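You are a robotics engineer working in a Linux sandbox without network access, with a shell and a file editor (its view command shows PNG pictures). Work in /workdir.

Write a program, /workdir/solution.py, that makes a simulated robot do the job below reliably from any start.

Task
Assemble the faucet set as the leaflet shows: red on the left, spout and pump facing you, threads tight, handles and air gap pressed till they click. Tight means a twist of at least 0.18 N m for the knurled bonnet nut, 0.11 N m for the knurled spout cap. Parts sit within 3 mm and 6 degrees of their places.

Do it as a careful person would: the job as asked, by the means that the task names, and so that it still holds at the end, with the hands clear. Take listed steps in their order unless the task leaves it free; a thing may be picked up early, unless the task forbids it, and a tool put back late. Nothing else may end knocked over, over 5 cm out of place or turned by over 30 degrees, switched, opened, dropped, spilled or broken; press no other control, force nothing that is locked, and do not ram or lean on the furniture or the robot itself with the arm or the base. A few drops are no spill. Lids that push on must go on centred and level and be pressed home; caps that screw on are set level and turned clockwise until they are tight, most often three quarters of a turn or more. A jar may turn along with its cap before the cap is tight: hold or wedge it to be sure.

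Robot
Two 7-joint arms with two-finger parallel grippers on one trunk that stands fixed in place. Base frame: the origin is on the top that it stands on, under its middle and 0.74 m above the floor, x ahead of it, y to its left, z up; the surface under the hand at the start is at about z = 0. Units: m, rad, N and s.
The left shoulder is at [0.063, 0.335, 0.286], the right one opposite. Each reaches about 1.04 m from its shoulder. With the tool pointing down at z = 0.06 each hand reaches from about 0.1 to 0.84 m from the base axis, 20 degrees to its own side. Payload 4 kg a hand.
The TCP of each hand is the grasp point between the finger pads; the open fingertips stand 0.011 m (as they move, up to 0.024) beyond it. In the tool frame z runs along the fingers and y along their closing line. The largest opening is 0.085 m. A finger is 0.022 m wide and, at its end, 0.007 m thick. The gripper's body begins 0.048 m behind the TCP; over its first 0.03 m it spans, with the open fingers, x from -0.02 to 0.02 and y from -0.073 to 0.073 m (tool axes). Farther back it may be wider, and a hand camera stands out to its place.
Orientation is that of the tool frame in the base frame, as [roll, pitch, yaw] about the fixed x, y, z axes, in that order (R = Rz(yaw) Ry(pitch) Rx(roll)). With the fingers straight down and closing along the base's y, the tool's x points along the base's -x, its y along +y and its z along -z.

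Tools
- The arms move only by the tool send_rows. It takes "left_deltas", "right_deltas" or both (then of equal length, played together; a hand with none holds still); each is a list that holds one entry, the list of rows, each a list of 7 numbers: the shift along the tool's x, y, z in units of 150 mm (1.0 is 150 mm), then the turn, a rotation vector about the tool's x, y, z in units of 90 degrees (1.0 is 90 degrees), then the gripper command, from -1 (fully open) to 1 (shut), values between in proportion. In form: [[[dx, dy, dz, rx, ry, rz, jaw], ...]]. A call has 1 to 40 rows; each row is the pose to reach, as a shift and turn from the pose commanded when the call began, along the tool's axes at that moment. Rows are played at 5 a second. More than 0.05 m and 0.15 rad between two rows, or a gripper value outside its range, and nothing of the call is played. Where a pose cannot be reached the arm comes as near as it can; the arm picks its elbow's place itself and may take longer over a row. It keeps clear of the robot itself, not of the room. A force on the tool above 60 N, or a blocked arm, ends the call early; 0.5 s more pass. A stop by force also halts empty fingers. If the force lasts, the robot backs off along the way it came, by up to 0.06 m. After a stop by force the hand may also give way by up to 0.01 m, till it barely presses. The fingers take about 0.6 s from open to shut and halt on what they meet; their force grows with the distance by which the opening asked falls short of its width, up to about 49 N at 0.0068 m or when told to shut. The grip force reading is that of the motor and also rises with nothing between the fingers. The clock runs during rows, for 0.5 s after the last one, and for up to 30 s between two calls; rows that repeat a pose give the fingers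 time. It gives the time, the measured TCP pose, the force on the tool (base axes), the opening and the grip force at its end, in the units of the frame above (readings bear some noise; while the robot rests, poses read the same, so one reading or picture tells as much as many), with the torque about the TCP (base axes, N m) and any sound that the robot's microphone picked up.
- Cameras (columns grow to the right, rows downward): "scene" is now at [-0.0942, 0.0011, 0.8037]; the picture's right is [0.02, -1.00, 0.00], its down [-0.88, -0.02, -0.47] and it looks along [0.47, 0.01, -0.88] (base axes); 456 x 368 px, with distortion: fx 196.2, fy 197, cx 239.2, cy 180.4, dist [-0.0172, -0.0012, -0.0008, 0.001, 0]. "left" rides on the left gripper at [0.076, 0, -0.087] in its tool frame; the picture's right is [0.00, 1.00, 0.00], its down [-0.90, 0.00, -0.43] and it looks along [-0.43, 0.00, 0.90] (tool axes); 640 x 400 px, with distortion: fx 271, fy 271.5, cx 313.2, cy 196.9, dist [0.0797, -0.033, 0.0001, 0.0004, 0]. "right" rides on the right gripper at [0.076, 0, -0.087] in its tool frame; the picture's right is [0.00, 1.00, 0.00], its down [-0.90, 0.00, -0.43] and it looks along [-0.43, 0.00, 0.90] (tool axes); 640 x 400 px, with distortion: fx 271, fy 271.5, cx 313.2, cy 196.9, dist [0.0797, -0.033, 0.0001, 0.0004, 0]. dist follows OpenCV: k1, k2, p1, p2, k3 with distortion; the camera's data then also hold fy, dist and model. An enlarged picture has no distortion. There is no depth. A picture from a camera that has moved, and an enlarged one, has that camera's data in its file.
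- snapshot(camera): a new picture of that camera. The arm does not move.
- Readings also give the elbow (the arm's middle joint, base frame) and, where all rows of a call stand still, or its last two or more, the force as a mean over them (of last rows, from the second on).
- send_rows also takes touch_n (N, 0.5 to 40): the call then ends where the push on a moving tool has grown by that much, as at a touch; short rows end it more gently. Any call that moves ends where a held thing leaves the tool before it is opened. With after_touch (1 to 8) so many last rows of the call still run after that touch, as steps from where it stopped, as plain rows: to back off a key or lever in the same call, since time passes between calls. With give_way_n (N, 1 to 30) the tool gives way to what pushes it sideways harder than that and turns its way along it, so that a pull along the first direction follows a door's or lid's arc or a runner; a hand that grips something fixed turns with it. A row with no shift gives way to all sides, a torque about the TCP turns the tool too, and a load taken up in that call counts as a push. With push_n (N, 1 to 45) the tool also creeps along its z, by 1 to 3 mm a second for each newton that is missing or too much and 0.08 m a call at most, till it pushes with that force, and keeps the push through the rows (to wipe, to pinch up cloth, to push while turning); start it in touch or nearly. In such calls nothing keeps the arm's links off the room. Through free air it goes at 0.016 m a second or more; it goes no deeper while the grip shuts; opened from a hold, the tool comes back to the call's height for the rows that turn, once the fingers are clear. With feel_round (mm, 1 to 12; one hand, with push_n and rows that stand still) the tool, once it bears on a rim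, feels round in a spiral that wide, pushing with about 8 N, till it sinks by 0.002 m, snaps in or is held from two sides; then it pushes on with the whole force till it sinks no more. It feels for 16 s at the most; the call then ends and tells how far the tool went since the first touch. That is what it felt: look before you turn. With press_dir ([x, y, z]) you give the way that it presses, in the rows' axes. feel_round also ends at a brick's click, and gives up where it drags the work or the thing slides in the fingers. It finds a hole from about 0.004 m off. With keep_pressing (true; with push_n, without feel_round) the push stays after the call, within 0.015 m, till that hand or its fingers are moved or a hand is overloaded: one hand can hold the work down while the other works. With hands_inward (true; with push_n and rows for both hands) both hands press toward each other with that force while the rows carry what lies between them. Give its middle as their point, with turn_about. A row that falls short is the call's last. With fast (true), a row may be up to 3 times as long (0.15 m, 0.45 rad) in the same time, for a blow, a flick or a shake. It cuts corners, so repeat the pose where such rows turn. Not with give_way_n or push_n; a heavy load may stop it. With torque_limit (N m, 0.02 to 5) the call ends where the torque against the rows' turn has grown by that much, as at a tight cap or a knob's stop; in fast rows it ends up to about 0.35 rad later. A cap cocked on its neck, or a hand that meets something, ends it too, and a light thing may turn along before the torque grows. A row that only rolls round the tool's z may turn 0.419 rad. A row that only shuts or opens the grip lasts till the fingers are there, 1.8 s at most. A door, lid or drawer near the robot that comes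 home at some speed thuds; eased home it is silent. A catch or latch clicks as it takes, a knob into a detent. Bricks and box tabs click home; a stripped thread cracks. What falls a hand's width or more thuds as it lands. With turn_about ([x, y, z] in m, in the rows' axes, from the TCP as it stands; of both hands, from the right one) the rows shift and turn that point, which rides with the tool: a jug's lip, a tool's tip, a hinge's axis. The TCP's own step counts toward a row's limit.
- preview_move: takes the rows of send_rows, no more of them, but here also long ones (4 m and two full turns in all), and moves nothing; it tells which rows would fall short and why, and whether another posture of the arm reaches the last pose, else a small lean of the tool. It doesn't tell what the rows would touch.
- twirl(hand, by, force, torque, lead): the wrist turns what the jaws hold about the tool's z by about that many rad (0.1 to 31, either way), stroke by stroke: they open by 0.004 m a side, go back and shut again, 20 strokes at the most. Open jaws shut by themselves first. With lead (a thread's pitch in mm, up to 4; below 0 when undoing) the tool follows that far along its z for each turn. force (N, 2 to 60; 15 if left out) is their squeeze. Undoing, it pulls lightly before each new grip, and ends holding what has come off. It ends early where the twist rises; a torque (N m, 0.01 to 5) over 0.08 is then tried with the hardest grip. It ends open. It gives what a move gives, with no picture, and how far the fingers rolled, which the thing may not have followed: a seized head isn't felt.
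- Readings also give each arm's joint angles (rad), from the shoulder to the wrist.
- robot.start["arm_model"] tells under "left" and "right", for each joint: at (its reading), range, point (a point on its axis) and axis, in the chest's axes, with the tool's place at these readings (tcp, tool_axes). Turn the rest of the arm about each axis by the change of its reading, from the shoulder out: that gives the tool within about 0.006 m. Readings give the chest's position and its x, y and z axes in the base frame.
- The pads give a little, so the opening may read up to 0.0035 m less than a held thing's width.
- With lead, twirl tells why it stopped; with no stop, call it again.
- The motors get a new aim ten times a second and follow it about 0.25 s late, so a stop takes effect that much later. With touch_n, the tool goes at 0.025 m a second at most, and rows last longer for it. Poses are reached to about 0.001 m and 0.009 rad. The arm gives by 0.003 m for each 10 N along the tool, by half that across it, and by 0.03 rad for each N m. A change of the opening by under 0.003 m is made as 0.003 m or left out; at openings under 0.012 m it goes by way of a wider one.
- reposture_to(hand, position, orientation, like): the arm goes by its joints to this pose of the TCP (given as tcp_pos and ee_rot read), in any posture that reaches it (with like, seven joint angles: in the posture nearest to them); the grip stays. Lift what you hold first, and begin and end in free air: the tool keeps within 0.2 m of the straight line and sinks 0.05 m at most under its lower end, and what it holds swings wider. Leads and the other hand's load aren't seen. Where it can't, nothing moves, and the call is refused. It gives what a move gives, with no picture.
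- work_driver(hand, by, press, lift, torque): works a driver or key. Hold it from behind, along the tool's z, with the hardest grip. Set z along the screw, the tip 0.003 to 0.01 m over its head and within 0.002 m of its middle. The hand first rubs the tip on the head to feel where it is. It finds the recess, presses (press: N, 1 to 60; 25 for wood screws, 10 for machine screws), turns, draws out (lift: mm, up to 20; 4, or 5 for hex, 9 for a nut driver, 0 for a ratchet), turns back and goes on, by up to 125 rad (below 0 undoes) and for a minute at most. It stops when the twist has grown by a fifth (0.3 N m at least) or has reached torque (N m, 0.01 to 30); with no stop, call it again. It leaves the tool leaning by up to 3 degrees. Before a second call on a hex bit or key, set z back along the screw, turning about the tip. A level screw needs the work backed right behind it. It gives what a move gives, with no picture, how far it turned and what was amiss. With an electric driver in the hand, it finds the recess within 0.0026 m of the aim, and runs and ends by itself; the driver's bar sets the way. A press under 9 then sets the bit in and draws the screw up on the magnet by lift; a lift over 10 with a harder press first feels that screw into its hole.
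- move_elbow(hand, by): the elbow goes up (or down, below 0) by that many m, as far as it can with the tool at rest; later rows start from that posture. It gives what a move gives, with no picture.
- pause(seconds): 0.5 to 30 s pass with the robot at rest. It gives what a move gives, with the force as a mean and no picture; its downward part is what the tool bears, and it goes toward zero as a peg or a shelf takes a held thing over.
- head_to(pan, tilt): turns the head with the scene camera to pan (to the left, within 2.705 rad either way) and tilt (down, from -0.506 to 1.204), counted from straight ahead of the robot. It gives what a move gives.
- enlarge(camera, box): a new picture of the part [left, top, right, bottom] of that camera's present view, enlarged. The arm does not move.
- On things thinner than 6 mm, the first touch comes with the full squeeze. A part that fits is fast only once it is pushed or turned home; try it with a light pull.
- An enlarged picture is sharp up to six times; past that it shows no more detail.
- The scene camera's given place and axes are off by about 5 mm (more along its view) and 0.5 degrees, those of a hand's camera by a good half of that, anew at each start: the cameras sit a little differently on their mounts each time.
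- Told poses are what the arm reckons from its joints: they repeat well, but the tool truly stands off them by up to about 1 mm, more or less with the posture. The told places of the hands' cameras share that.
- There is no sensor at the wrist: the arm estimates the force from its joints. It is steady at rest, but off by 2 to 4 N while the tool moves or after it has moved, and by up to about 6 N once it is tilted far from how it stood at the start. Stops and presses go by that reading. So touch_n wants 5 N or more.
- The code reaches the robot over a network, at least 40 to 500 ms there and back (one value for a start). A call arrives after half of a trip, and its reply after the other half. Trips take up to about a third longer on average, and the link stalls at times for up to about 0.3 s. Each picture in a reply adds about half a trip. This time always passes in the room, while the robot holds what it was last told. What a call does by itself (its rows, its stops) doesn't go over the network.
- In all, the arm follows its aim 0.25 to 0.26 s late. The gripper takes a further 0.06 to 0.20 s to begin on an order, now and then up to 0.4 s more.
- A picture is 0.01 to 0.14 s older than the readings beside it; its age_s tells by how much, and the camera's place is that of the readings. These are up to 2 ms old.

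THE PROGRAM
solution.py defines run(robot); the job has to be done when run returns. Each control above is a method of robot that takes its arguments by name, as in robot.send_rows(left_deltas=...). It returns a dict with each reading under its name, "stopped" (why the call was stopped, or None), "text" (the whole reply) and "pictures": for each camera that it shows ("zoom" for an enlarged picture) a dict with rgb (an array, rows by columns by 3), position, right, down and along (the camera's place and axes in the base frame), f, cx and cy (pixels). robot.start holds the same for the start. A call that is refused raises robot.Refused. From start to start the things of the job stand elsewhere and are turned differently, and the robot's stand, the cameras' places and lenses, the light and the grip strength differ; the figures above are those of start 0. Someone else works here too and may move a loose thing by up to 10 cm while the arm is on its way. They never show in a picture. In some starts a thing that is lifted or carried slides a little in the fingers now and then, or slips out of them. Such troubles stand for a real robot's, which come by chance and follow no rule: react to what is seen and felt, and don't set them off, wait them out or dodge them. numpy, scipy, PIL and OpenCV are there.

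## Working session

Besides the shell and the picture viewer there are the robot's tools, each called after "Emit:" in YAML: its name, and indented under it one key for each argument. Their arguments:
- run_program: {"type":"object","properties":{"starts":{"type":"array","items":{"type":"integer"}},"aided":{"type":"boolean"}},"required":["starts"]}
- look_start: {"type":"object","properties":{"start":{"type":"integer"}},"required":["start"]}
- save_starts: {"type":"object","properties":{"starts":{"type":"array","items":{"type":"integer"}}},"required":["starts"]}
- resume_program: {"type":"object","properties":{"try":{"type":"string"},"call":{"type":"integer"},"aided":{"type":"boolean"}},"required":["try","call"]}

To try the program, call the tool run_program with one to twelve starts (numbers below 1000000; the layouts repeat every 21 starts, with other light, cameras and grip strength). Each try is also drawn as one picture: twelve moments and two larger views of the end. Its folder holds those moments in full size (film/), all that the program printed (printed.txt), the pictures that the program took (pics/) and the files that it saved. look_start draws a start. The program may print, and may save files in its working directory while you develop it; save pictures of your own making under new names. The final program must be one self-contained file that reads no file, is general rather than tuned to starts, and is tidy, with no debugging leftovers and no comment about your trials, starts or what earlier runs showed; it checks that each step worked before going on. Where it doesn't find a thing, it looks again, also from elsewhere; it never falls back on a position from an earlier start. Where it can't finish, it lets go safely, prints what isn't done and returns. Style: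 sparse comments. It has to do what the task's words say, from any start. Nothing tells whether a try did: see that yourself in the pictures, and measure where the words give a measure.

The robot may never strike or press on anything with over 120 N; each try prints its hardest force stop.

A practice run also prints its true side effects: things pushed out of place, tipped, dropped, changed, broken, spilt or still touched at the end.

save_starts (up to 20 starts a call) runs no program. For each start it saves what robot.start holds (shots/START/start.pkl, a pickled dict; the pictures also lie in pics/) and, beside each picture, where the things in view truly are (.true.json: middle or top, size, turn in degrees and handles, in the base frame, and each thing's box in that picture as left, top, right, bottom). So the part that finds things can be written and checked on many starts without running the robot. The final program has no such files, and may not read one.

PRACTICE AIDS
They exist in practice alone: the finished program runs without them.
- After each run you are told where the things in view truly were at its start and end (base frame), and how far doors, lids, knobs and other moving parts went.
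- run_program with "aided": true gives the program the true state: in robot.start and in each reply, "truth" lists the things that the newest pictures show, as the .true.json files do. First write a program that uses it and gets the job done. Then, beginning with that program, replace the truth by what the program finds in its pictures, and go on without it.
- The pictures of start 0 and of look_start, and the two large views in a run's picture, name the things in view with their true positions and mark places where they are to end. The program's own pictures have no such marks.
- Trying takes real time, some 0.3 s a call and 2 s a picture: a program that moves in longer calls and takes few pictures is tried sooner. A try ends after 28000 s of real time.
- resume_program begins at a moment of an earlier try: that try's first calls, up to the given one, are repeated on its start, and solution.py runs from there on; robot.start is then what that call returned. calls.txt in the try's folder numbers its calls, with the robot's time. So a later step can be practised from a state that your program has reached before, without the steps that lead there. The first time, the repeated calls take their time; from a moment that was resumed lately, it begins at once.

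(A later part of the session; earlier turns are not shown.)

```bash
cd /workdir && grep -h -E 'UNSEEN|GAVEUP' runs/050_start2*/log.txt | cut -c1-200; grep -h -E 'find_deck|^deck' runs/050_start2*/log.txt | cut -c1-120 | tr '\n' ';' | cut -c1-3000; echo; cat tmp/job.sh; tmp/job.sh 050_start210 'hot handle' 70 170 preview_move
```

```text
UNSEEN 824 cold handle [(array([1153., -270., -715.]), 92)]
GAVEUP 825 cold handle [(array([1153., -270., -715.]), 92)]
UNSEEN 1617 air gap cover [(array([56., 70., 22.]), 90)]
GAVEUP 1618 air gap cover [(array([56., 70., 22.]), 90)]
GAVEUP 734 deck plate []
UNSEEN 1944 air gap cap []
GAVEUP 1945 air gap cap []
UNSEEN 1360 spout cap [(array([ 46., -35.,  12.]), 0)]
GAVEUP 1361 spout cap [(array([ 46., -35.,  12.]), 0)]
UNSEEN 2175 air gap cap [(array([  19., -119.,    9.]), 180)]
GAVEUP 2176 air gap cap [(array([  19., -119.,    9.]), 180)]
UNSEEN 954 hot handle [(array([277., 463.,  28.]), 86)]
GAVEUP 955 hot handle [(array([277., 463.,  28.]), 86)]
UNSEEN 715 hot handle [(array([ 629.,  531., -715.]), 92)]
GAVEUP 716 hot handle [(array([ 629.,  531., -715.]), 92)]
UNSEEN 968 air gap cap [(array([-294., -167.,   17.]), 90)]
GAVEUP 969 air gap cap [(array([-294., -167.,   17.]), 90)]
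UNSEEN 489 hot bonnet nut [(array([-92., 550.,   9.]), 0), (array([-1825.,  2577.,  -731.]), 180)]
GAVEUP 490 hot bonnet nut [(array([-92., 550.,   9.]), 0), (array([-1825.,  2577.,  -731.]), 180)]
UNSEEN 798 cold handle [(array([-20., -99., 153.]), 33)]
GAVEUP 799 cold handle [(array([-20., -99., 153.]), 33)]
UNSEEN 1136 air gap cover [(array([ -71., -645.,   23.]), 0)]
GAVEUP 1137 air gap cover [(array([ -71., -645.,   23.]), 0)]
10 t26 find_deck (array([ 3.2, -1. ,  0. ]), np.float64(0.51), 0);deck left [0.1 0.5] 0.06 0.97;deck left [-0.2  0.4] 0.21 0.97;deck right [-1.  -0.1] -0.12 0.99;deck right [-0. -1.] -0.10 0.99;10 t23 find_deck (array([-0.2, -0.9,  0. ]), np.float64(0.07), 0);deck left [-0.2 -0.3] 0.09 0.97;deck left [-0.6 -0. ] 0.01 0.97;deck right [0.4 0.7] -0.10 0.97;deck right [-1.4  0.8] -0.14 0.97;10 t25 find_deck (array([-8.5,  6.8,  0. ]), np.float64(0.44), 0);deck left [-1.4  0.1] -0.19 0.98;deck left [ 0.  -0.1] 0.11 0.98;deck right [-0.6  0.8] 0.08 0.30;deck right [-1.3 -0.6] -0.35 0.30;11 t26 find_deck (array([ 4.5, 10.2,  0. ]), np.float64(0.14), 0);deck left [0.4 0.6] 0.07 0.99;deck left [0.2 0.2] 0.05 0.99;deck right [-0.5  0.4] 0.29 0.93;deck right [-0.3  0.5] 0.17 0.93;12 t29 find_deck (array([-2.8,  7.9,  0. ]), np.float64(0.78), 0);deck left [-0.2 -0.1] 0.13 0.99;deck left [-0.3  0.3] 0.16 0.99;deck right [-1.3 -1.2] 0.15 0.94;deck right [-0.3 -0.9] 0.10 0.94;11 t28 find_deck (array([ 3.2, -1.5,  0. ]), np.float64(0.29), 0);deck left [-0.2  1.5] 0.03 0.46;deck left [-0.2  1.4] 0.16 0.46;deck right [-1.8 -0.5] -0.08 0.98;deck right [-1.6 -0.6] -0.02 0.98;11 t28 find_deck (array([3.5, 6.4, 0. ]), np.float64(0.52), 0);deck left [-0.3  0.7] -0.24 0.98;deck left [0.1 0.6] 0.21 0.98;deck right [-1.  0.] -0.18 0.96;deck right [-0.2 -0.8] -0.46 0.96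;11 t28 find_deck (array([-6.2,  1.3,  0. ]), np.float64(0.14), 0);deck left [ 0.5 -2.2] -0.38 0.94;deck left [ 0.1 -2.5] 0.07 0.94;deck right [-0.1  0.7] 0.12 0.97;deck right [-1.6  0.9] -0.03 0.97;11 t26 find_deck (array([-4. ,  5.9,  0. ]), np.float64(0.4), 0);deck left [-0.1  0. ] 0.18 0.95;deck left [0.1 0.5] 0.11 0.95;deck right [-1.2  0.1] 0.31 0.96;deck right [-0.8  0.2] -0.20 0.96;10 t22 find_deck (array([-6.6,  6.6,  0. ]), np.float64(0.12), 0);deck left [-1.4 -0.5] -0.23 0.98;deck left [-0.9 -0.9] 0.06 0.98;deck right [-0.  -0.8] 0.27 0.96;deck right [-0.4 -0.9] -0.02 0.96;11 t27 find_deck (array([-5.7,  5.2,  0. ]), np.float64(-0.01), 0);deck left [-0.1 -0.3] -0.16 0.93;deck left [-1.3 -0.4] 0.16 0.93;deck right [0.1 1.5] -0.12 0.97;deck right [-0.8  0.7] -0.06 0.97;11 t27 find_deck (array([7.2, 3. , 0. ]), np.float64(1.01), 0);deck left [-0.   0.9] 0.04 0.97;deck left [-1.   0.7] -0.05 0.97;deck right [0.6 0.3] 0.24 0.95;deck right [0.6 0.1] -0.12 0.95;

#!/bin/bash
# job.sh run 'job name' lines [width] : compact log from the first start of that job
awk -v j="===== $2 real" 'index($0,j)==1{f=1} f' runs/$1/log.txt | sed -E 's/ t[0-9]+ / /; s/; the commanded pose.*//; s/ +/ /g; s/\[ /[/g' | grep -vE "preview_move|${5:-sight_place|confirm True}" | cut -c1-${4:-165} | head -$3
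===== hot handle real 2874
771 confirm True like 0.84 0.99 1.00 w7.4 #0 / 0.19 0.37 1.00 w-1.6 #0 / 0.85 0.99 1.00 w7.4 #0 err[-0.9 -0.2 -0.2] lean 0/0
775 confirm True like 0.89 0.99 1.00 w8.4 #0 / 0.28 0.30 1.00 w-0.8 #0 / 0.89 0.98 1.00 w8.4 #0 err[-0.3 -0.8 -0.2] lean 0/0
775 approach left w58 open 72 tilt 0 cost 1.5 0.0 seats True at [646.8 475.1 68.7] slide [0. 0. 0.]
777 reach_in miss [-0.1 0.4 -0.5]
781 load w57.9 moved [0.3 0.1 0.1] [-0.2 0.3 0.1] like 0.92 0.92 0.99 w9.6 #0 err[0.2 0.4 0.1] lean 0/0
DROP 785 hot handle from [261.6 377.6 113.5]
!!!!! 785 hot handle it slipped out of the fingers
===== hot handle real 2920
 > 814 reposture_to jump travel 
817 peer left slant 0 at [276.5 458.5 25.4]
818 confirm False like 0.64 0.94 1.00 w4.0 #3 / 0.33 0.71 1.00 w-0.3 #0 / 0.65 0.94 1.00 w4.3 #0 err[-0.6 -2.2 -2.8] lean 90/86
821 peer left slant 30 at [276.5 458.5 25.4]
822 confirm False like 0.53 0.95 1.00 w2.9 #0 / 0.33 0.82 1.00 w-0.5 #0 / 0.61 0.94 1.00 w4.2 #0 err[-0.6 -2.2 -2.8] lean 90/86
825 peer left slant 0 at [276.5 458.5 25.4]
826 confirm False like 0.65 0.94 1.00 w4.1 #3 / 0.33 0.84 1.00 w-0.2 #0 / 0.65 0.94 1.00 w4.3 #0 err[-0.6 -2.2 -2.8] lean 90/86
829 peer left slant 30 at [276.5 458.5 25.4]
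830 confirm False like 0.51 0.95 1.00 w2.8 #0 / 0.31 0.81 1.00 w-0.8 #0 / 0.61 0.94 1.00 w4.2 #0 err[-0.6 -2.2 -2.8] lean 90/86
833 peer left slant 0 at [146.7 201.6 25.2]
834 confirm False like 0.35 0.59 1.00 w0.1 #0 / 0.26 0.64 1.00 w-0.8 #0 / 0.40 0.14 1.00 w0.5 #0 err[-130.6 -259.2 -3. ] lean 90/86
837 peer left slant 30 at [146.7 201.6 25.2]
838 confirm False like 0.32 0.00 1.00 w-0.1 #0 / 0.23 0.46 1.00 w-1.7 #0 / 0.40 0.14 1.00 w0.6 #0 err[-130.6 -259.2 -3. ] lean 90/86
853 peer left slant 58 at [35.2 180. 10. ]
857 peer left slant 30 at [40.1 150. 0. ]
861 peer left slant 58 at [-34.8 180.2 10. ]
868 peer right slant 45 at [34.8 40. 10. ]
873 peer right slant 45 at [-35.2 40.2 10. ]
 > 879 reposture_to jump travel 
889 peer right slant 45 at [34.4 -80. 10. ]
901 peer right slant 45 at [-35.6 -79.8 10. ]
905 peer right slant 30 at [39.2 -150. 0. ]
909 peer right slant 45 at [34.1 -200. 10. ]
913 peer right slant 45 at [-35.9 -199.8 10. ]
933 peer right slant 0 at [-6.4 -189.7 109. ]
934 confirm False like 0.41 1.00 0.88 w0.3 #3 / 0.40 1.00 1.00 w0.0 #0 / 0.40 1.00 1.00 w0.4 #0 err[-284.5 -650.8 80.8] lean 90/86
937 peer right slant 30 at [-6.4 -189.7 109. ]
938 confirm False like 0.32 0.80 0.99 w-0.8 #0 / 0.38 0.00 1.00 w0.0 #0 / 0.49 1.00 1.00 w1.3 #0 err[-284.5 -650.8 80.8] lean 90/86
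941 peer right slant 0 at [38.7 100.1 109.5]
942 confirm False like 0.33 0.79 0.89 w-0.8 #0 / 0.44 1.00 0.94 w0.3 #0 / 0.48 0.99 0.65 w1.0 #0 err[-240.1 -361.7 81.3] lean 90/86
945 peer right slant 30 at [38.7 100.1 109.5]
946 confirm False like 0.37 0.99 0.89 w-0.2 #0 / 0.36 0.99 1.00 w-0.5 #0 / 0.59 0.87 0.87 w2.4 #0 err[-240.1 -361.7 81.3] lean 90/86
949 peer right slant 0 at [43.2 -74.5 109.1]
950 confirm False like 0.22 0.58 0.99 w-1.8 #0 / 0.39 0.85 1.00 w-0.2 #0 / 0.38 0.00 1.00 w-0.0 #0 err[-236. -537.1 80.9] lean 90/86
953 peer right slant 30 at [43.2 -74.5 109.1]
954 confirm False like 0.43 0.92 0.88 w0.5 #3 / 0.37 1.00 0.86 w-0.2 #0 / 0.46 0.79 0.87 w1.0 #0 err[-236. -537.1 80.9] lean 90/86
UNSEEN 954 hot handle [(array([277., 463., 28.]), 86)]
GAVEUP 955 hot handle [(array([277., 463., 28.]), 86)]
===== cold handle real 3452
962 confirm True like 0.95 0.99 1.00 w9.3 #0 err[-0.2 -0. -0.1] lean 0/0
966 confirm True like 0.96 0.98 1.00 w9.7 #0 err[0.2 0.1 -0.2] lean 0/0
966 approach right w58 open 72 tilt 0 cost 1.5 0.0 seats True at [602.3 -222.8 68.6] slide [0. 0. 0.]
968 reach_in miss [-0.3 -0.5 0.1]
972 load w57.9 moved [0.4 0. 0.2] [0. 0.1 0. ] like 0.94 0.93 0.99 w10.0 #0 err[-0.3 -0. -0.2] lean 0/0
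 > 976 reposture_to jump travel 
977 load w57.9 moved [0. -0. 0.] [0. 0. 0.] like 0.91 0.95 0.99 w8.7 #0 err[0.6 0.3 0.5] lean 0/0
978 sight_place shift [0.6 1.1 -0. ] 0.67
981 load w57.9 moved [0. -0. 0.] [0. 0. 0.] like 0.91 0.95 0.99 w8.6 #0 err[-0.2 0.3 0.2] lean 0/0
982 sight_place shift [0.2 1.2 -0. ] 0.57
 > 983 send_rows play line stopped in row 25 (right hand): touch
 push went [0. 0. -0.4] tip 155.3 foot 105.9 F [-0.4 -2.5 8.9] [-20. 12. -10.]
985 load w57.9 moved [0. -0. 0.] [0. 0. 0.] like 0.91 0.95 0.99 w8.3 #0 err[0.4 0.2 -0.3] lean 0/1
985 sink True tilt 0 off [0.5 -1. 0.9] F [-0.4 -2.5 8.9] TRUE [0. -100. 140.] yaw 90.0 tilt 1 z [0.106, 0.174]
988 inspect True like 0.95 0.95 1.00 w9.6 #0 / 0.96 0.95 1.00 w9.6 #0 off [1.2 -0.5 1.1] lean 0.2 yaw -90.2 TRUE [0. -100. 140.] yaw 90.0 tilt 0 z [0.106, 0.173]
992 sight_place shift [-1.2 0.1 0. ] 0.59
 > 995 send_rows play line stopped in row 16 (right hand): touch
 > 996 send_rows play push heard: snap
 push went [-0.1 -0.2 -1.4] tip 171.3 F [-5.7 -5.6 30.9] [-18. 15. 5.]
===== air gap cap real 3520
 > 1003 reposture_to jump travel 
1004 confirm True like 0.97 1.00 1.00 w7.5 #0 err[0.7 -1.1 -0.2] lean 0/0
```

```bash
cd /workdir && cat src/25_parts.py; grep -n -A22 'def handle_shape' src/20_shapes.py
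```

```text
# ---------------------------------------------------------------- parts

@dataclasses.dataclass
class Hold:
    """Where the pads may take a part: they close along the frame's y, with their tips between z = 0 and height."""
    frame: np.ndarray
    width: float
    height: float
    most_tilt: float = 180
    cost: float = 0.0
    seats: bool = True
    depth: float = 0.0          # if set, how far the corners of slanting pads reach past the frame's z

    def grips(self):
        for tilt in np.arange(-self.most_tilt, self.most_tilt + 1, 15) * DEG:
            side, down = abs(np.sin(tilt)), abs(np.cos(tilt))
            beyond = 4 * side if down > 0.4 else min(8.0, self.width / 2 - 1)
            beyond = (self.depth - 11 * down) / side if self.depth and side > 0.6 else beyond
            z = 11 * side + beyond * down if down > 0.4 or self.height >= 22 else self.height / 2
            z = z if np.cos(tilt) > -0.1 else self.height - z
            for flip in (0, np.pi):
                tool = shift(z=z * MM) @ downward(flip, tilt) @ shift(z=beyond * MM - tip_reach(self.width * MM))
                yield Grip(self.frame @ tool, self.width * MM, self.cost + 1.5 * tilt ** 2, self.seats)


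@dataclasses.dataclass
class Grip:
    tool: np.ndarray
    width: float
    cost: float
    seats: bool


@dataclasses.dataclass(eq=False)
class Part:
    name: str
    shape: Shape
    place: tuple                # y and z of its foot on the deck
    entry: float                # how far above its place it begins to go on
    holds: list
    rests: list                 # the tips and spins with which it can lie
    usual: int = 1              # how many of those are to be expected unless it has fallen
    order: int = 0              # of its symmetry; 0 if it is round
    facing: float = 0.0
    torque: float = 0.0
    clicks: bool = False
    sinks: float = 0.0          # from how far above its place it slides home by itself
    nestle: float = 0.0         # how far the open fingers move up along it, to close right under what juts out
    stands_off: float = 0.0     # how far above its place it stays until it is turned or pressed home
    holder: np.ndarray = None   # its pose, but for a turn, in its holder beside the deck
    hooks: tuple = ()           # holes that a fingertip can drag it by
    socket: object = None       # a loose part that it stands in
    pose: np.ndarray = None
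    fitted: bool = False
    handled: bool = False       # it may no longer lie as it was put out
    last: np.ndarray = None     # where it was before it went missing
    refuted: tuple = ()         # places where it was wrongly thought to be
    searches: int = 0           # how often it was sought in vain
    pushes: tuple = ()          # where it lay when it was pushed, and which way

    def lose(self, refute=False):
        if self.pose is not None:
            self.refuted += (self.middle,) * refute
            self.pose, self.last, self.handled = None, self.middle, True

    def refutals(self, T):
        middle = apply(T, self.shape.hull().mean(0))
        return sum(np.linalg.norm(middle - place) < 0.025 for place in self.refuted)

    def points(self, cell=0.003):
        return apply(self.pose, self.shape.hull(cell))

    @property
    def middle(self):
        return self.points().mean(0)

    @property
    def plain(self):
        """Whether it is round and all chrome, and so easily taken for another such part."""
        return not self.order and (self.shape.skin[:, 9] == CHROME).all()

    @property
    def twins(self):
        count = self.order or 24
        return [turn(EZ, 2 * np.pi * i / count) for i in range(count)]

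    def resting(self, rest):
        """Its pose when it lies so, with its middle over the origin."""
        R = turn(EX, rest[0] * DEG) @ turn(EZ, rest[1] * DEG)
        return self.shape.standing(pose(-apply(R, self.shape.hull(0.001).mean(0))) @ R)

    def settled(self, T, height):
        """The rest that the part comes to from T."""
        ups = [(turn(EX, tip * DEG) @ turn(EZ, spin * DEG) @ S)[2, :3] for tip, spin in self.rests for S in self.twins]
        up = T[:3, :3] @ max(ups, key=lambda up: up @ T[2, :3])
        tip = turn(unit(np.cross(up, EZ)), np.arccos(min(up[2], 1)))
        return self.shape.standing(about(apply(T, self.shape.hull().mean(0)), tip) @ T, height)

    def yaws(self, T):
        """The turns about the vertical that make the part at T look different."""
        level = abs(T[2, 2]) > 0.98
        if level and not self.order:
            return [0.0]
        span = 2 * np.pi / (self.order if level else 1)
        radius = np.linalg.norm(apply(T, self.shape.hull())[:, :2].std(0))
        return np.linspace(0, span, int(span * radius / 0.003) + 1, endpoint=False)

    def grips(self):
        found = [grip for hold in self.holds for grip in hold.grips()]
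        return [grip for grip in found if (self.order or grip.tool[1, 1] < 0.5) and self.clears(grip)]

    def clears(self, grip):
        """Whether the hand touches the part with its pads alone."""
        x, y, z = apply(inv(grip.tool), self.shape.hull(0.0015)).T / MM
        out = np.abs(y) - grip.width / 2 / MM
        fingers = [(np.abs(x) < half + 1) & (out > 1) & (out < thick + 5) & (z > low) & (z < high + 1.5)
                   for half, thick, low, high in finger_blocks(grip.width)]
        return not np.any(fingers) and z[np.abs(x) < 26].min() > -42 and z.min() > -70


def hold(z, width, height, x=0.0, yaw=0.0, **options):
    return Hold(shift(x * MM, 0, z * MM) @ turn(EZ, yaw * DEG), width, height, **options)


def sideways(frame, width):
    """Holds on a tube along the frame's x, for a part that lies on its side."""
    return [Hold(frame @ turn(EX, a) @ shift(z=-0.004), width, 8, 30, 1, False) for a in (np.pi / 2, -np.pi / 2)]


def endwise(length):
    """A hold on both ends of a part that lies on its side."""
    return Hold(shift(z=length / 2 * MM) @ turn(EX, np.pi / 2) @ shift(z=-0.004), length, 0, 0, 2, False)


def catalogue():
    """The parts in the leaflet's order."""
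    tumbles = [(0, 0), (180, 0), (90, 0)]
    sides = [('hot', RED, 100), ('cold', BLUE, -100)]
    nut = nut_shape()
    parts = [Part(f'{name} cartridge', cartridge_shape(colour), (y, 93.7), 25.3,
                  [hold(31.5, 14, 10, most_tilt=30), hold(45, 9, 19, most_tilt=90, cost=0.5),
                   hold(0, 20, 22, most_tilt=135, seats=False), endwise(63.6)],
                  [(0, 0), (82, 0), (105, 0)]) for name, colour, y in sides]
    parts.append(Part('deck plate', plate_shape(), (0, 84), 95,
                      [hold(3, 56, 17, x, most_tilt=30, cost=c) for x, c in ((42, 0), (62, 0.6))]
                      + [hold(3, 56, 14, x, cost=c, seats=False) for x, c in ((0, 0), (50, 0.5), (100, 2))],
                      [(0, 0)], order=2, facing=np.pi / 2, sinks=12, hooks=[(-0.1, 0, 0), (0.1, 0, 0)]))
    parts += [Part(f'{name} bonnet nut', nut, (y, 111), 46.3, [hold(3, 40.5, 12), endwise(18)], tumbles,
                   torque=0.27, stands_off=4.5) for name, _, y in sides]
    parts.append(Part('spout', spout_shape(), (0, 104), 75,
                      [hold(49, 38, 22, yaw=90, most_tilt=60), hold(29, 18, 20, 55, most_tilt=30, cost=5),
                       *sideways(shift(0.055, 0, 0.0424) @ turn(EY, -0.33), 18)],
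                      [(90, -3), (-90, 3), (-16, 90)], usual=0, order=1, facing=np.pi,
                      holder=shift(0.155, -0.385, 0.012) @ turn(EY, 3 * DEG)))
    parts.append(Part('spout cap', spout_cap_shape(), (0, 169), 10, [hold(2, 36.5, 14), endwise(24)], tumbles,
                      torque=0.18, stands_off=5))
    parts += [Part(f'{name} handle', handle_shape(colour), (y, 105), 52.3,
                   [hold(8, 49, 18, yaw=45), hold(49, 58, 18, most_tilt=45, cost=1.5), endwise(67.6),
                    *[hold(2, 49, 24, yaw=yaw, cost=2, seats=False) for yaw in (0, 22, 45, 68)],
                    *[Hold(pointing((17, 0, 58.5), EX) @ turn(EZ, yaw * DEG), 10.5, 12, 60, 4, False)
                      for yaw in (0, 45, 90, 135)]],
                   [(0, 0), (180, 0), (90, 45)], order=4, clicks=True, stands_off=3) for name, colour, y in sides]
    parts.append(Part('air gap cap', gap_cap_shape(), (-178, 106), 13, [hold(3, 35, 12), endwise(17.8)], tumbles,
                      clicks=True, stands_off=3))
    collar = Part('pump collar', collar_shape(), (178, 66), 18,
                  [hold(21, 40, 12), hold(2, 25, 12, cost=1, seats=False), endwise(36)], tumbles + [(69, 0)], sinks=6)
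    parts.append(collar)
    parts.append(Part('air gap cover', cover_shape(), (-178, 88), 36, [hold(20, 43, 23), endwise(46)], tumbles,
                      clicks=True, stands_off=3))
    # Only the highest of these holds sets the pump down without a drop.
    crosswise = [hold(z, width, 22, yaw=90 + spin, most_tilt=tilt, cost=cost, seats=not cost, depth=5 * (not cost))
                 for z, width, tilt, cost in ((73, 26, 90, 0), (68, 26, 90, 0.3), (50, 14, 150, 1)) for spin in (-7.5, 7.5)]
    parts.append(Part('soap pump', pump_shape(), (178, 27), 75,
                      [*[hold(84, 26, 24, yaw=yaw, most_tilt=30, cost=abs(yaw) / 100) for yaw in (0, 30, -30)],
                       hold(95, 7, 9, 38, most_tilt=30, cost=5), *crosswise, *sideways(shift(0.032, 0, 0.101), 7)],
                      [(90, -7.5), (-90, 7.5), (180, 0)], usual=2, order=1, facing=np.pi, sinks=7, nestle=2.5,
                      holder=shift(0.135, 0.385, 0.003), socket=collar))
    return parts

161:def handle_shape(colour):
162-    shape = Shape().lathe(CHROME, [(0, 22), (22, 22), (22, 0), (25, 0), (24.3, 27), (20.5, 33), (11.4, 41),
163-                                   (10.5, 47), (11.9, 52), (11.9, 64.3), (9, 67.3), (7.4, 67.3)])
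164-    for d in (EX, EY, -EX, -EY):
165-        shape.lathe(CHROME, [(4.1, 11.5), (5.4, 28.2), (4.7, 29), (0, 29)], pointing(EZ * 58.5, d))
166-    return shape.lathe(colour, [(7.4, 67.3), (0, 67.6)]).seam(7.4, 67.3, 1)
167-
168-
169-def spout_shape():
170-    shape = Shape().lathe(CHROME, [(12.8, 0), (19, 0), (19, 63.6), (18.4, 64.2), (12.8, 64.2), (12.8, 0)])
171-    shape.lathe(CHROME, [(10.6, 0), (10.6, 8), (9, 9)], pointing((16, 0, 33.2), (1, 0, 0.17)))
172-    shape.lathe(CHROME, [(0, 0), (10.5, 0), (10.5, 15), (9, 15)], shift(0.17, 0, 0.046))
173-    return shape.tube(CHROME, [(24.7, 34.7), (38, 37.4), (58, 43.3), (77.5, 52.3), (97, 63), (116.5, 72.4), (136, 79.1),
174-                               (153, 82.3), (162, 81.3), (168, 77), (170, 70), (170, 61)], 9)
175-
176-
177-def pump_shape():
178-    shape = Shape().lathe(GREY, [(0, 0), (3, 0), (3, 45), (5, 45), (7.1, 47), (7.1, 75)])
179-    shape.lathe(CHROME, [(7.1, 75), (13, 75), (13, 107), (11.3, 109), (0, 109)])
180-    return shape.tube(CHROME, [(13, 100.5), (49, 101.2), (57, 100.5), (63, 97.5), (67.5, 93.3)], 3.5)
181-
182-
183-def nut_shape():
```

```bash
cd /workdir && cat tmp/s4.py | head -30; python3 tmp/s4.py 2 050_start210 818 822 >/dev/null 2>&1; ls -la tmp/a.png
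```

```text
import sys
exec(open('dev/off.py').read())
ims=[]
for a in sys.argv[2:]:
    if '_start' in a: run=a; continue
    p=vpic(run,int(a)); ims.append(label(cv2.resize(p['rgb'][:,:,::-1],(480,300),interpolation=cv2.INTER_AREA),run[4:]+' '+a))
sheet(ims,int(sys.argv[1]))
-rw-r--r-- 1 agent agent 263337 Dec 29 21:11 tmp/a.png
```

```bash
cd /workdir && cat dev/off.py; cat tmp/q4.py; python3 tmp/q4.py 2 050_start210 818 822 2>&1 | tail -3
```

```text
"""offline helpers"""
import glob,pickle,time,sys,os,json
for _f in sorted(glob.glob('/workdir/src/*.py')): exec(compile(open(_f).read(),_f,'exec'))
exec(open('/workdir/dev/truth.py').read())
np.set_printoptions(precision=2,suppress=True,linewidth=200)
def pic(n):
    n=n[:-3] if n.endswith('.pk') else n
    p=pickle.load(open(n+'.pk','rb')); p['rgb']=cv2.imread(n+('.png' if os.path.exists(n+'.png') else '.jpg'))[:,:,::-1].copy(); return p
def vpic(run,n): return pic(glob.glob('/workdir/runs/%s/v%04d_*.pk'%(run,n))[0])
class Rb: Refused=KeyError
_W={}
def world(run,p=None):
    k=int(run.split('start')[1])%21
    if 'cat' not in _W:
        _W['cat']=catalogue(); import copy
        globals()['catalogue']=lambda: [copy.copy(q) for q in _W['cat']]
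        for n in ('valve_shape','deck_shape','jig_shape'): globals()[n]=functools.cache(globals()[n])
    if _W.get('k')!=k: _W['k']=k; _W['s']=pickle.load(open('/workdir/shots/%d/start.pkl'%k,'rb'))
    r=Rb(); r.start=_W['s']; w=Fitter(r)
    for q in w.bench.parts: q.refuted=[]
    if p is not None: restore(w,p)
    return w
def restore(w,p):
    w.bench.pose=p['deck']
    for q in w.bench.parts: q.pose,q.fitted=p['parts'][q.name]
    if p.get('clutter') is not None: w.bench.bare,w.bench.cluttered=np.unpackbits(p['clutter']).reshape(2,*CELLS)>0
    for a,j in zip(w.arms,p['joints']): w.cell.reading[a.name+'_joint angles']=j
def named(w,n): return [q for q in w.bench.parts if q.name==n][0]
def view_of(w,p):
    v=View(p,p['eye'],p['wood']); v.robot=v.depths([(finger_shape(p['width']),p['tool']),(limb_shape(600),pose()),*w.arms[0].limbs,*w.arms[1].limbs])
    t=v.depths(w.bench.things(*[named(w,n) for n in p['ignored']])); k=2*int(.003*v.f/max(v.eye[2,3]-.05,.12))+1
    v.front=np.min([v.robot,t,cv2.erode(t,np.ones((k,k),np.uint8))+.01],axis=0); return v
def draw(view,rgb,items,k=1,crop=None):
    im=cv2.resize(rgb[:,:,::-1],None,fx=k,fy=k,interpolation=cv2.INTER_CUBIC) if k!=1 else rgb[:,:,::-1].copy()
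    allp=[]
    for it in items:
        sh,T=it[:2]; col=it[2] if len(it)>2 else (255,0,255)
        P,N=view.edges(sh,T,view.depths([(sh,T)]))
        uv=(view.project(P)[0]+.5)*k; allp.append(uv)
        for u,v in uv.astype(int): cv2.circle(im,(u,v),0 if k<2 else 1,col,-1)
    if crop and len(np.vstack(allp)):
        uv=np.vstack(allp); c=(uv.min(0)+uv.max(0))/2; h=max(uv.max(0)-uv.min(0))*.6+4
        im=cv2.resize(cv2.getRectSubPix(im,(int(2*h),int(2*h)),tuple(map(float,c))),(crop,crop),interpolation=cv2.INTER_AREA)
    return im
def sheet(ims,cols,f='tmp/a.png'):
    H=max(i.shape[0] for i in ims);W=max(i.shape[1] for i in ims)
    ims=[np.pad(i,((0,H-i.shape[0]),(0,W-i.shape[1]),(0,0))) for i in ims]; ims+=[ims[0]*0]*(-len(ims)%cols)
    cv2.imwrite(f,np.vstack([np.hstack(ims[i:i+cols]) for i in range(0,len(ims),cols)]))
def label(im,t): 
    im=np.ascontiguousarray(im); cv2.putText(im,t,(2,12),0,.42,(0,0,0),3); cv2.putText(im,t,(2,12),0,.42,(0,255,255),1); return im
@functools.cache
def rigid(run,cam):
    """calibrated camera in the tool frame, for runs made with the told camera places"""
    m=None
    for f in sorted(glob.glob('/workdir/runs/%s/v*.pk'%run)):
        q=pickle.load(open(f,'rb'))
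        if q['cam']!=cam: continue
        if 'find_mount' in f: m=q
        elif m is not None: return inv(q['tool'])@q['eye'] if int(run[:3])>24 else inv(m['tool'])@eye_of(m)@inv(eye_of(q))@q['eye']
import sys
exec(open('dev/off.py').read())
ims=[]
for a in sys.argv[2:]:
    if '_start' in a: run=a; continue
    p=vpic(run,int(a)); w=world(run,p); part=named(w,p['job']); v=view_of(w,p)
    ims.append(label(draw(v,p['rgb'],[(part.shape,part.pose)] if part.pose is not None else []),run[4:]+' '+a))
sheet(ims,int(sys.argv[1]))
```

View /workdir/tmp/a.png

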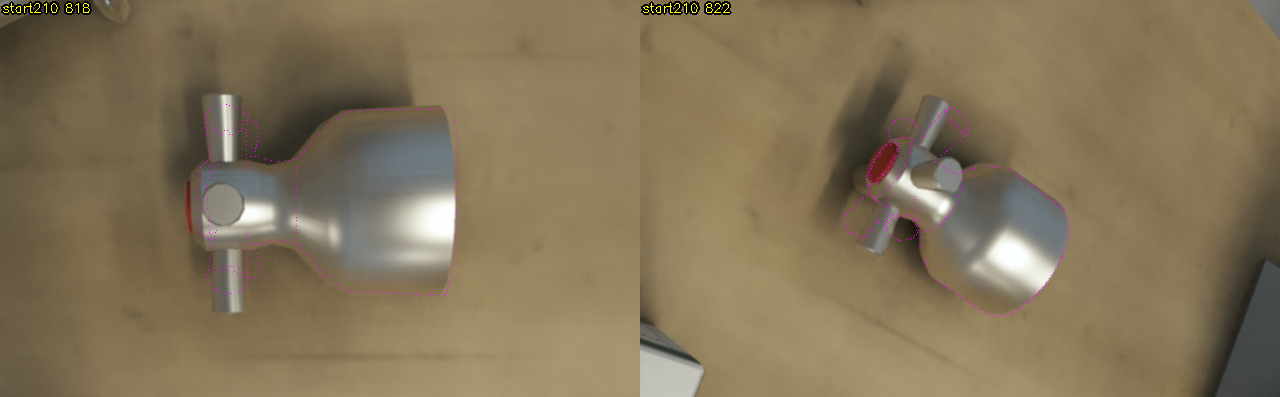

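```bash
cd /workdir && tmp/job.sh 050_start214 'cold handle' 32 170 'preview_move|peer'; echo; tmp/job.sh 050_start206 'deck plate' 90 150 'preview_move|peer|sight_place|reposture'
```

```text
===== cold handle real 2348
638 confirm True like 0.89 0.99 1.00 w8.7 #0 err[0.6 0.2 -0. ] lean 0/0
642 confirm True like 0.92 0.99 1.00 w9.1 #0 err[1. 0.5 -0.1] lean 0/0
642 approach right w58 open 72 tilt 0 cost 1.5 0.0 seats True at [485.9 -277.5 68.8] slide [0. 0. 0.]
644 reach_in miss [0.6 0. 0.1]
648 load w58.0 moved [0.1 0. 0.1] [-0.1 0. -0. ] like 0.95 0.98 0.99 w9.6 #0 err[1.1 0.8 0.8] lean 0/0
DROP 652 cold handle from [-0.9 -100.7 218.3]
!!!!! 652 cold handle it slipped out of the fingers
662 inspect False like 0.28 0.00 1.00 w-0.8 #0 / 0.33 0.00 1.00 w-0.6 #0 / 0.29 0.00 1.00 w-0.8 #0 off [-0.7 0.1 3. ] lean 0.2 yaw 90.8 TRUE [-20. -99. 153.] yaw -1.0 til
===== cold handle real 2423
 > 667 reposture_to jump travel 
 > 733 reposture_to jump travel 
 > 757 reposture_to jump travel 
 > 769 reposture_to jump travel 
 > 785 reposture_to jump travel 
794 confirm False like 0.24 0.36 1.00 w-1.4 #0 / 0.21 0.42 1.00 w-1.7 #0 / 0.38 0.00 1.00 w0.2 #0 err[352.7 636. -119.3] lean 180/33
798 confirm False like 0.24 0.52 1.00 w-1.4 #0 / 0.28 0.00 1.00 w-0.5 #0 / 0.40 0.00 1.00 w0.4 #0 err[352.7 636. -119.3] lean 180/33
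UNSEEN 798 cold handle [(array([-20., -99., 153.]), 33)]
GAVEUP 799 cold handle [(array([-20., -99., 153.]), 33)]
===== air gap cap real 2867
806 confirm True like 0.98 0.97 1.00 w8.7 #0 err[0.3 -0.1 -0.3] lean 0/0
810 confirm True like 0.99 0.97 1.00 w8.1 #0 err[-0.1 0.2 -0.5] lean 0/0
810 approach left w35 open 49 tilt 30 cost 3.3 0.2 seats True at [242.6 323.2 28.4] slide [0. 0. 0.]
812 reach_in miss [0.2 -0.6 0.2]
816 load w34.4 moved [-0.4 -0. 0.2] [-0. -0.1 0. ] like 1.00 0.99 0.96 w7.9 #0 err[-1.1 0.1 -0.4] lean 0/0
820 load w34.4 moved [0. 0. 0.] [0. 0. 0.] like 1.00 0.99 0.96 w7.8 #0 err[-0.6 -0.3 0. ] lean 0/0
821 sight_place shift [-0.9 -1.3 0.2] 0.73
824 load w34.4 moved [0. 0. 0.] [0. 0. 0.] like 1.00 0.99 0.96 w7.6 #0 err[-0.5 -0.5 -0.5] lean 0/0
825 sight_place shift [-0.5 -0.3 0.2] 0.81
 > 826 send_rows play line stopped in row 10 (left hand): touch
 push went [0.5 -0.1 -0.2] tip 111.9 foot 106.5 F [-0.8 0.5 9.3] [20. 18. 2.]
828 load w34.4 moved [0. 0. 0.] [0. 0. 0.] like 1.00 0.98 0.96 w7.7 #0 err[-0.1 -0.6 -0.6] lean 0/0

===== deck plate real 619
179 confirm True like 0.83 0.99 0.82 w9.8 #0 err[-0.9 -0.9 -0. ] lean 0/0
183 confirm True like 0.83 1.00 0.73 w8.5 #0 err[-1. -1. -0.1] lean 0/0
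183 approach left w56 open 70 tilt 0 cost 1.8 0.0 seats True at [134.8 -173.2 23. ] slide [-32.3 13.4 0. ]
185 reach_in miss [-0.5 0.4 -0.4]
190 load w56.1 moved [0.6 0.2 0.2] [0. -0. 0.2] like 0.89 1.00 0.66 w10.2 #0 err[-0.7 -0.9 -0.4] lean 0/0
 > 193 send_rows play line heard: thud
DROP 194 deck plate from [-0.7 -0.5 250.7]
!!!!! 194 deck plate it slipped out of the fingers
204 inspect False like 0.28 0.97 0.78 w-0.4 #0 / 0.29 0.96 0.82 w-0.3 #0 / 0.37 0.95 0.85 w1.3 #2 off [-0.1 8.7 7.9] lean 2.4 yaw -176.0 TRUE [-13. -1
===== deck plate real 694
239 confirm False like 0.62 0.96 0.92 w4.4 #3 / 0.15 0.44 0.91 w-2.5 #0 / 0.61 0.95 0.88 w4.3 #0 err[0.8 5.7 -43. ] lean 0/45
243 confirm False like 0.36 0.67 0.85 w0.1 #0 / 0.22 0.35 0.92 w-1.8 #0 / 0.43 0.66 0.84 w1.5 #0 err[0.8 5.7 -43. ] lean 0/45
250 confirm False like 0.24 0.53 0.93 w-0.4 #0 / 0.19 0.53 0.94 w-1.3 #0 / 0.22 0.52 0.91 w-0.8 #0 err[206.6 567.6 -147.1] lean 0/45
254 confirm False like 0.28 0.43 1.00 w-0.6 #0 / 0.39 0.43 1.00 w0.7 #0 / 0.40 0.43 1.00 w0.8 #0 err[206.6 567.6 -147.1] lean 0/45
430 confirm False like 0.58 0.82 0.88 w3.0 #3 / 0.23 0.39 0.94 w-1.4 #0 / 0.58 0.82 0.88 w3.2 #0 err[-39.8 115.6 -57.9] lean 0/64
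434 confirm False like 0.54 0.93 1.00 w2.3 #0 / 0.26 0.42 0.82 w-1.0 #0 / 0.59 0.82 0.95 w3.9 #0 err[-39.8 115.6 -57.9] lean 0/64
438 confirm True like 0.58 0.78 0.91 w3.9 #0 / 0.26 0.45 0.93 w-1.3 #0 / 0.57 0.78 0.91 w3.9 #0 err[42.5 -54.5 -58. ] lean 0/64
438 seek deck plate [346.5 -134.5 84. ] err[42.5 -54.5 -58. ] lean 0/64
446 confirm True like 0.75 0.89 0.81 w6.0 #0 / 0.22 0.35 0.92 w-1.6 #0 / 0.74 0.89 0.80 w5.8 #0 err[42.4 -52.1 -58.1] lean 0/64
450 confirm True like 0.79 0.88 0.71 w8.8 #3 / 0.21 0.42 0.93 w-2.0 #0 / 0.59 0.85 0.70 w3.8 #0 err[39.9 -55.7 -65.2] lean 7/62
454 confirm True like 0.65 0.82 0.93 w4.2 #0 / 0.27 0.39 0.92 w-1.4 #0 / 0.65 0.84 0.93 w3.9 #0 err[48.7 -53.5 -58. ] lean 0/68
459 confirm True like 0.62 0.89 0.91 w3.6 #0 / 0.25 0.44 0.72 w-1.2 #0 / 0.65 0.84 0.79 w5.0 #0 err[42.6 -54.2 -53.2] lean 17/68
468 confirm True like 0.60 0.74 0.91 w3.5 #2 / 0.28 0.39 0.94 w-1.0 #0 / 0.61 0.84 0.90 w3.5 #0 err[41. -50.7 -40. ] lean 15/68
472 confirm True like 0.64 0.65 0.90 w3.5 #0 / 0.30 0.50 0.70 w-1.3 #0 / 0.60 0.79 0.88 w3.0 #0 err[40.7 -50.5 -40. ] lean 15/68
472 approach right w56 open 70 tilt 5 cost 1.2 0.8 seats True at [342.8 -90.5 138. ] slide [0. 0. 0.]
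 > 474 send_rows play line stopped in row 6 (right hand): touch
!!!!! 474 deck plate the fingers met something on the way down
===== deck plate real 1407
485 confirm True like 0.64 0.78 0.92 w4.5 #1 / 0.29 0.40 0.93 w-0.9 #0 / 0.58 0.82 0.89 w2.9 #0 err[40.4 -47.2 -40.2] lean 10/67
493 confirm True like 0.58 0.81 0.91 w2.8 #0 / 0.23 0.37 0.91 w-1.5 #0 / 0.67 0.86 0.89 w3.5 #0 err[43.2 -35.6 -53.9] lean 10/67
501 confirm True like 0.77 0.72 0.50 w7.1 #2 / 0.23 0.37 0.86 w-1.5 #0 / 0.67 0.79 0.49 w4.2 #0 err[41.2 -38.5 -40.7] lean 8/67
505 confirm True like 0.58 0.95 0.53 w3.9 #0 / 0.25 0.50 0.95 w-1.8 #0 / 0.70 0.95 0.60 w5.9 #0 err[39.7 -26.7 -53.6] lean 34/59
509 confirm True like 0.59 0.87 0.92 w4.1 #2 / 0.28 0.36 0.96 w-1.0 #0 / 0.53 0.88 0.90 w2.6 #0 err[41.3 -24.4 -51.7] lean 25/59
514 confirm True like 0.54 0.77 0.99 w2.9 #0 / 0.27 0.52 0.84 w-1.3 #0 / 0.73 0.85 1.00 w6.1 #0 err[49.7 -27.3 -58. ] lean 7/59
519 confirm True like 0.92 0.98 1.00 w8.9 #0 err[-0.8 -0.1 -0.1] lean 0/0
523 confirm True like 0.95 0.98 1.00 w9.4 #0 err[-0.9 -0.1 -0.2] lean 0/0
523 approach ASIDE cold bonnet nutleft w40 open 54 tilt 15 cost 1.8 0.8 seats False at [407.7 -14.1 27.7] slide [0. 0. 0.]
525 reach_in miss [-0.5 -0.5 0. ]
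529 load w40.3 moved [0.2 0. 0.3] [-0. -0.3 0. ] like 0.99 0.99 0.98 w8.9 #0 err[-1.1 -0.5 -0.1] lean 0/0
 > 532 send_rows play line heard: thud
DROP 533 cold bonnet nut from [177.6 110.9 238.1]
!!!!! 533 deck plate it slipped out of the fingers
===== deck plate real 1733
542 confirm True like 0.74 0.86 0.84 w5.6 #3 / 0.24 0.35 0.97 w-1.5 #0 / 0.64 0.86 0.87 w4.3 #0 err[40.6 -27.6 -55.5] lean 9/59
550 confirm True like 0.68 0.80 0.65 w4.9 #3 / 0.24 0.48 0.77 w-1.6 #0 / 0.73 0.81 0.59 w5.1 #0 err[42.2 -17.8 -65.3] lean 8/59
555 confirm True like 0.56 0.83 0.93 w2.3 #0 / 0.25 0.33 0.99 w-1.5 #0 / 0.67 0.83 0.93 w4.2 #0 err[46.2 -65.6 -56. ] lean 0/59
560 confirm True like 0.46 0.82 0.72 w1.8 #0 / 0.25 0.34 0.93 w-1.5 #0 / 0.65 0.90 0.63 w6.3 #0 err[44.7 -57.1 -60.1] lean 18/59
565 confirm True like 0.69 0.83 0.97 w4.4 #2 / 0.30 0.37 0.81 w-0.8 #0 / 0.72 0.84 0.97 w5.0 #0 err[46.4 -51.6 -54.2] lean 9/59
573 confirm True like 0.96 0.98 1.00 w9.7 #0 err[0.2 0.7 0. ] lean 0/0
577 confirm True like 0.93 0.94 1.00 w9.4 #0 err[-0.1 0.9 -0.1] lean 0/0
577 approach ASIDE cold handleright w49 open 63 tilt 0 cost 0.9 0.0 seats False at [422.9 -336.1 29.5] slide [0. 0. 0.]
579 reach_in miss [0.2 0.5 -0.3]
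583 load w48.7 moved [0.5 0.1 0.2] [0. 0.1 0.1] like 0.96 0.99 0.90 w9.8 #0 err[-0.5 1.2 -0.1] lean 0/0
DROP 587 cold handle from [141.7 -307.8 36.5]
!!!!! 587 deck plate it slipped out of the fingers
592 load w43.7 moved [-0. 0. 0.] [0. 0. 0.] like 0.49 0.47 0.95 w1.8 #3 / 0.50 0.47 0.95 w1.9 #0 err[-5.5 7.3 35.6] lean 0/1
 > 593 send_rows play line stopped in row 11 (right hand): touch
595 lay_down 
===== deck plate real 2142
599 confirm True like 0.74 0.86 0.67 w7.9 #3 / 0.19 0.36 0.90 w-2.0 #0 / 0.64 0.86 0.64 w5.7 #0 err[41.4 -47.2 -63. ] lean 11/59
604 confirm True like 0.60 0.84 0.93 w3.0 #0 / 0.30 0.41 0.80 w-1.0 #0 / 0.70 0.85 0.98 w4.9 #0 err[46.7 -46.8 -57. ] lean 5/59
609 confirm True like 0.69 0.87 0.86 w5.5 #3 / 0.23 0.39 0.85 w-1.8 #0 / 0.69 0.87 0.92 w5.5 #0 err[41.5 -45.1 -65.2] lean 13/59
614 confirm True like 0.62 0.83 0.89 w2.8 #0 / 0.24 0.32 0.91 w-1.4 #0 / 0.66 0.84 0.93 w4.0 #0 err[46.8 2.6 -56. ] lean 0/59
623 confirm True like 0.71 0.87 0.89 w5.2 #3 / 0.30 0.43 0.79 w-1.0 #0 / 0.58 0.87 0.91 w3.0 #0 err[41.8 2.4 -59. ] lean 17/59
628 confirm True like 0.49 0.79 0.92 w1.6 #0 / 0.27 0.41 0.65 w-1.0 #0 / 0.65 0.85 0.84 w3.7 #0 err[44.1 92.8 -56. ] lean 0/59
634 confirm True like 0.63 0.88 0.68 w3.5 #1 / 0.23 0.33 0.99 w-1.4 #0 / 0.62 0.88 0.72 w3.6 #0 err[40.9 93.9 -56. ] lean 0/59
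638 confirm True like 0.60 0.88 0.53 w3.6 #0 / 0.24 0.24 0.65 w-1.1 #0 / 0.59 0.88 0.54 w3.6 #0 err[40.8 91.4 -56. ] lean 0/59
638 approach left w56 open 70 tilt 15 cost 3.1 0.1 seats False at [345.9 108.4 109.3] slide [0. 0. 0.]
640 reach_in miss [-1. -0.5 -0.4]
!!!!! 641 deck plate the fingers did not get it
===== deck plate real 2575
648 confirm True like 0.59 0.89 0.88 w2.8 #0 / 0.24 0.41 0.71 w-1.2 #0 / 0.63 0.90 0.89 w3.5 #0 err[40. 89.5 -56. ] lean 0/59
652 confirm True like 0.62 0.87 0.82 w2.9 #0 / 0.49 0.24 0.41 w1.0 #0 / 0.65 0.89 0.80 w3.4 #0 err[40. 87.8 -56. ] lean 0/59
652 approach left w56 open 70 tilt 0 cost 3.1 0.3 seats False at [345.1 99.8 107.2] slide [0. 0. 0.]
654 reach_in miss [-0.1 0. -0.8]
!!!!! 655 deck plate the fingers did not get it
===== deck plate real 2638
661 confirm True like 0.64 0.90 0.43 w3.7 #0 / 0.34 0.53 0.44 w-0.4 #0 / 0.65 0.91 0.43 w3.9 #0 
665 confirm True like 0.62 0.86 0.44 w3.7 #0 / 0.30 0.45 0.46 w-1.0 #0 / 0.64 0.86 0.45 w4.3 #0 
665 approach left w56 open 70 tilt 15 cost 6.6 0.8 seats False at [344.8 102.8 109.4] slide [0. 0. 0.]
667 reach_in miss [0.3 0.4 -0.7]
!!!!! 668 deck plate the fingers did not get it
===== deck plate real 2700
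677 confirm True like 0.63 0.89 0.51 w3.9 #0 / 0.28 0.46 0.57 w-0.7 #0 / 0.61 0.90 0.51 w3.7 #0 
681 confirm True like 0.62 0.91 0.47 w3.8 #0 / 0.33 0.54 0.38 w-0.4 #0 / 0.67 0.91 0.48 w4.6 #0 
681 approach right w56 open 70 tilt 0 cost 6.5 0.0 seats False at [344.6 114.6 107. ] slide [0. 0. 0.]
683 reach_in miss [0.1 0.2 -1. ]
!!!!! 684 deck plate the fingers did not get it
===== deck plate real 2757
```

```bash
cd /workdir && for r in runs/03[0-9]_start*/log.txt runs/04[156]_start*/log.txt; do if ! grep -q '^DROP' $r; then grep -A6 '^!!!!!.*slipped' $r | awk -v r=$(basename $(dirname $r)) '/^!!!!!/{printf "\n%s %s", r, substr($0,7,40)} /inspect/{printf " || %s", $3 " " $4; i=index($0,"TRUE"); if(i) printf " %s", substr($0,i,50)}'; fi; done | cut -c1-170; echo; ls -d runs/03[0-9]_start*/ runs/04[156]_start*/ | wc -l; for r in runs/04[07]_start*/printed.txt; do grep -H . $r | sed 's/runs.//; s/.printed.txt//' | cut -c1-100; done | uniq -c | head -40
```

```text
037_start146 481 pump collar it slipped out of the fi
037_start148 136 deck plate it slipped out of the fin
037_start149 375 cold handle it slipped out of the fi
037_start152 258 spout it slipped out of the fingers
041_start157 471 pump collar it slipped out of the fi
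041_start163 190 hot bonnet nut it slipped out of the
041_start167 503 air gap cover it slipped out of the 
045_start170 137 deck plate it slipped out of the fin
045_start170 258 hot bonnet nut it slipped out of the
045_start170 533 air gap cap it slipped out of the fi
045_start170 730 soap pump it slipped out of the fing || True like TRUE [  0. 179.  84.] yaw 141.0 tilt 0 z [0.066, 0
045_start170 768 soap pump it slipped out of the fing || True like TRUE [  0. 179.  84.] yaw 141.0 tilt 0 z [0.066, 0
045_start174 257 cold bonnet nut it slipped out of th
046_start184 514 pump collar it slipped out of the fi
046_start184 538 pump collar it slipped out of the fi
046_start186 136 deck plate it slipped out of the fin
046_start187 347 hot handle it slipped out of the fin
046_start187 374 hot handle it slipped out of the fin

50
      1 040_start156:hot bonnet nut: it slipped out of the fingers
      1 040_start157:hot cartridge: it slipped out of the fingers
      1 040_start157:spout: it does not go on
      1 040_start157:spout: it slipped out of the fingers
      1 040_start158:cold cartridge: it slipped out of the fingers
      1 040_start158:spout cap: it slipped out of the fingers
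      2 040_start161:cold cartridge: it slipped out of the fingers
      1 040_start161:soap pump: it does not sit right
      1 040_start163:hot cartridge: it does not go on
      1 040_start163:air gap cap: it slipped out of the fingers
      1 040_start164:hot handle: it slipped out of the fingers
      2 040_start164:air gap cover: it slipped out of the fingers
      1 040_start165:pump collar: it does not go on
      1 040_start167:air gap cover: it cannot be made out in the fingers
      1 040_start167:air gap cover: it slipped out of the fingers
      1 047_start193:hot bonnet nut: it slipped out of the fingers
      2 047_start193:cold bonnet nut: it slipped out of the fingers
      9 047_start194:deck plate: it does not go on
      1 047_start194:Not done, since it gave up on the deck plate: deck plate, hot bonnet nut, cold bonnet n
      2 047_start195:cold bonnet nut: it slipped out of the fingers
      1 047_start195:cold handle: it slipped out of the fingers
      1 047_start195:air gap cap: it slipped out of the fingers
      1 047_start196:spout cap: it slipped out of the fingers
      2 047_start196:spout cap: there is no way to take it
      2 047_start196:air gap cover: it slipped out of the fingers
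      1 047_start199:cold cartridge: it slipped out of the fingers
      2 047_start201:hot handle: it slipped out of the fingers
      1 047_start201:cold handle: it slipped out of the fingers
      1 047_start201:pump collar: it slipped out of the fingers
```

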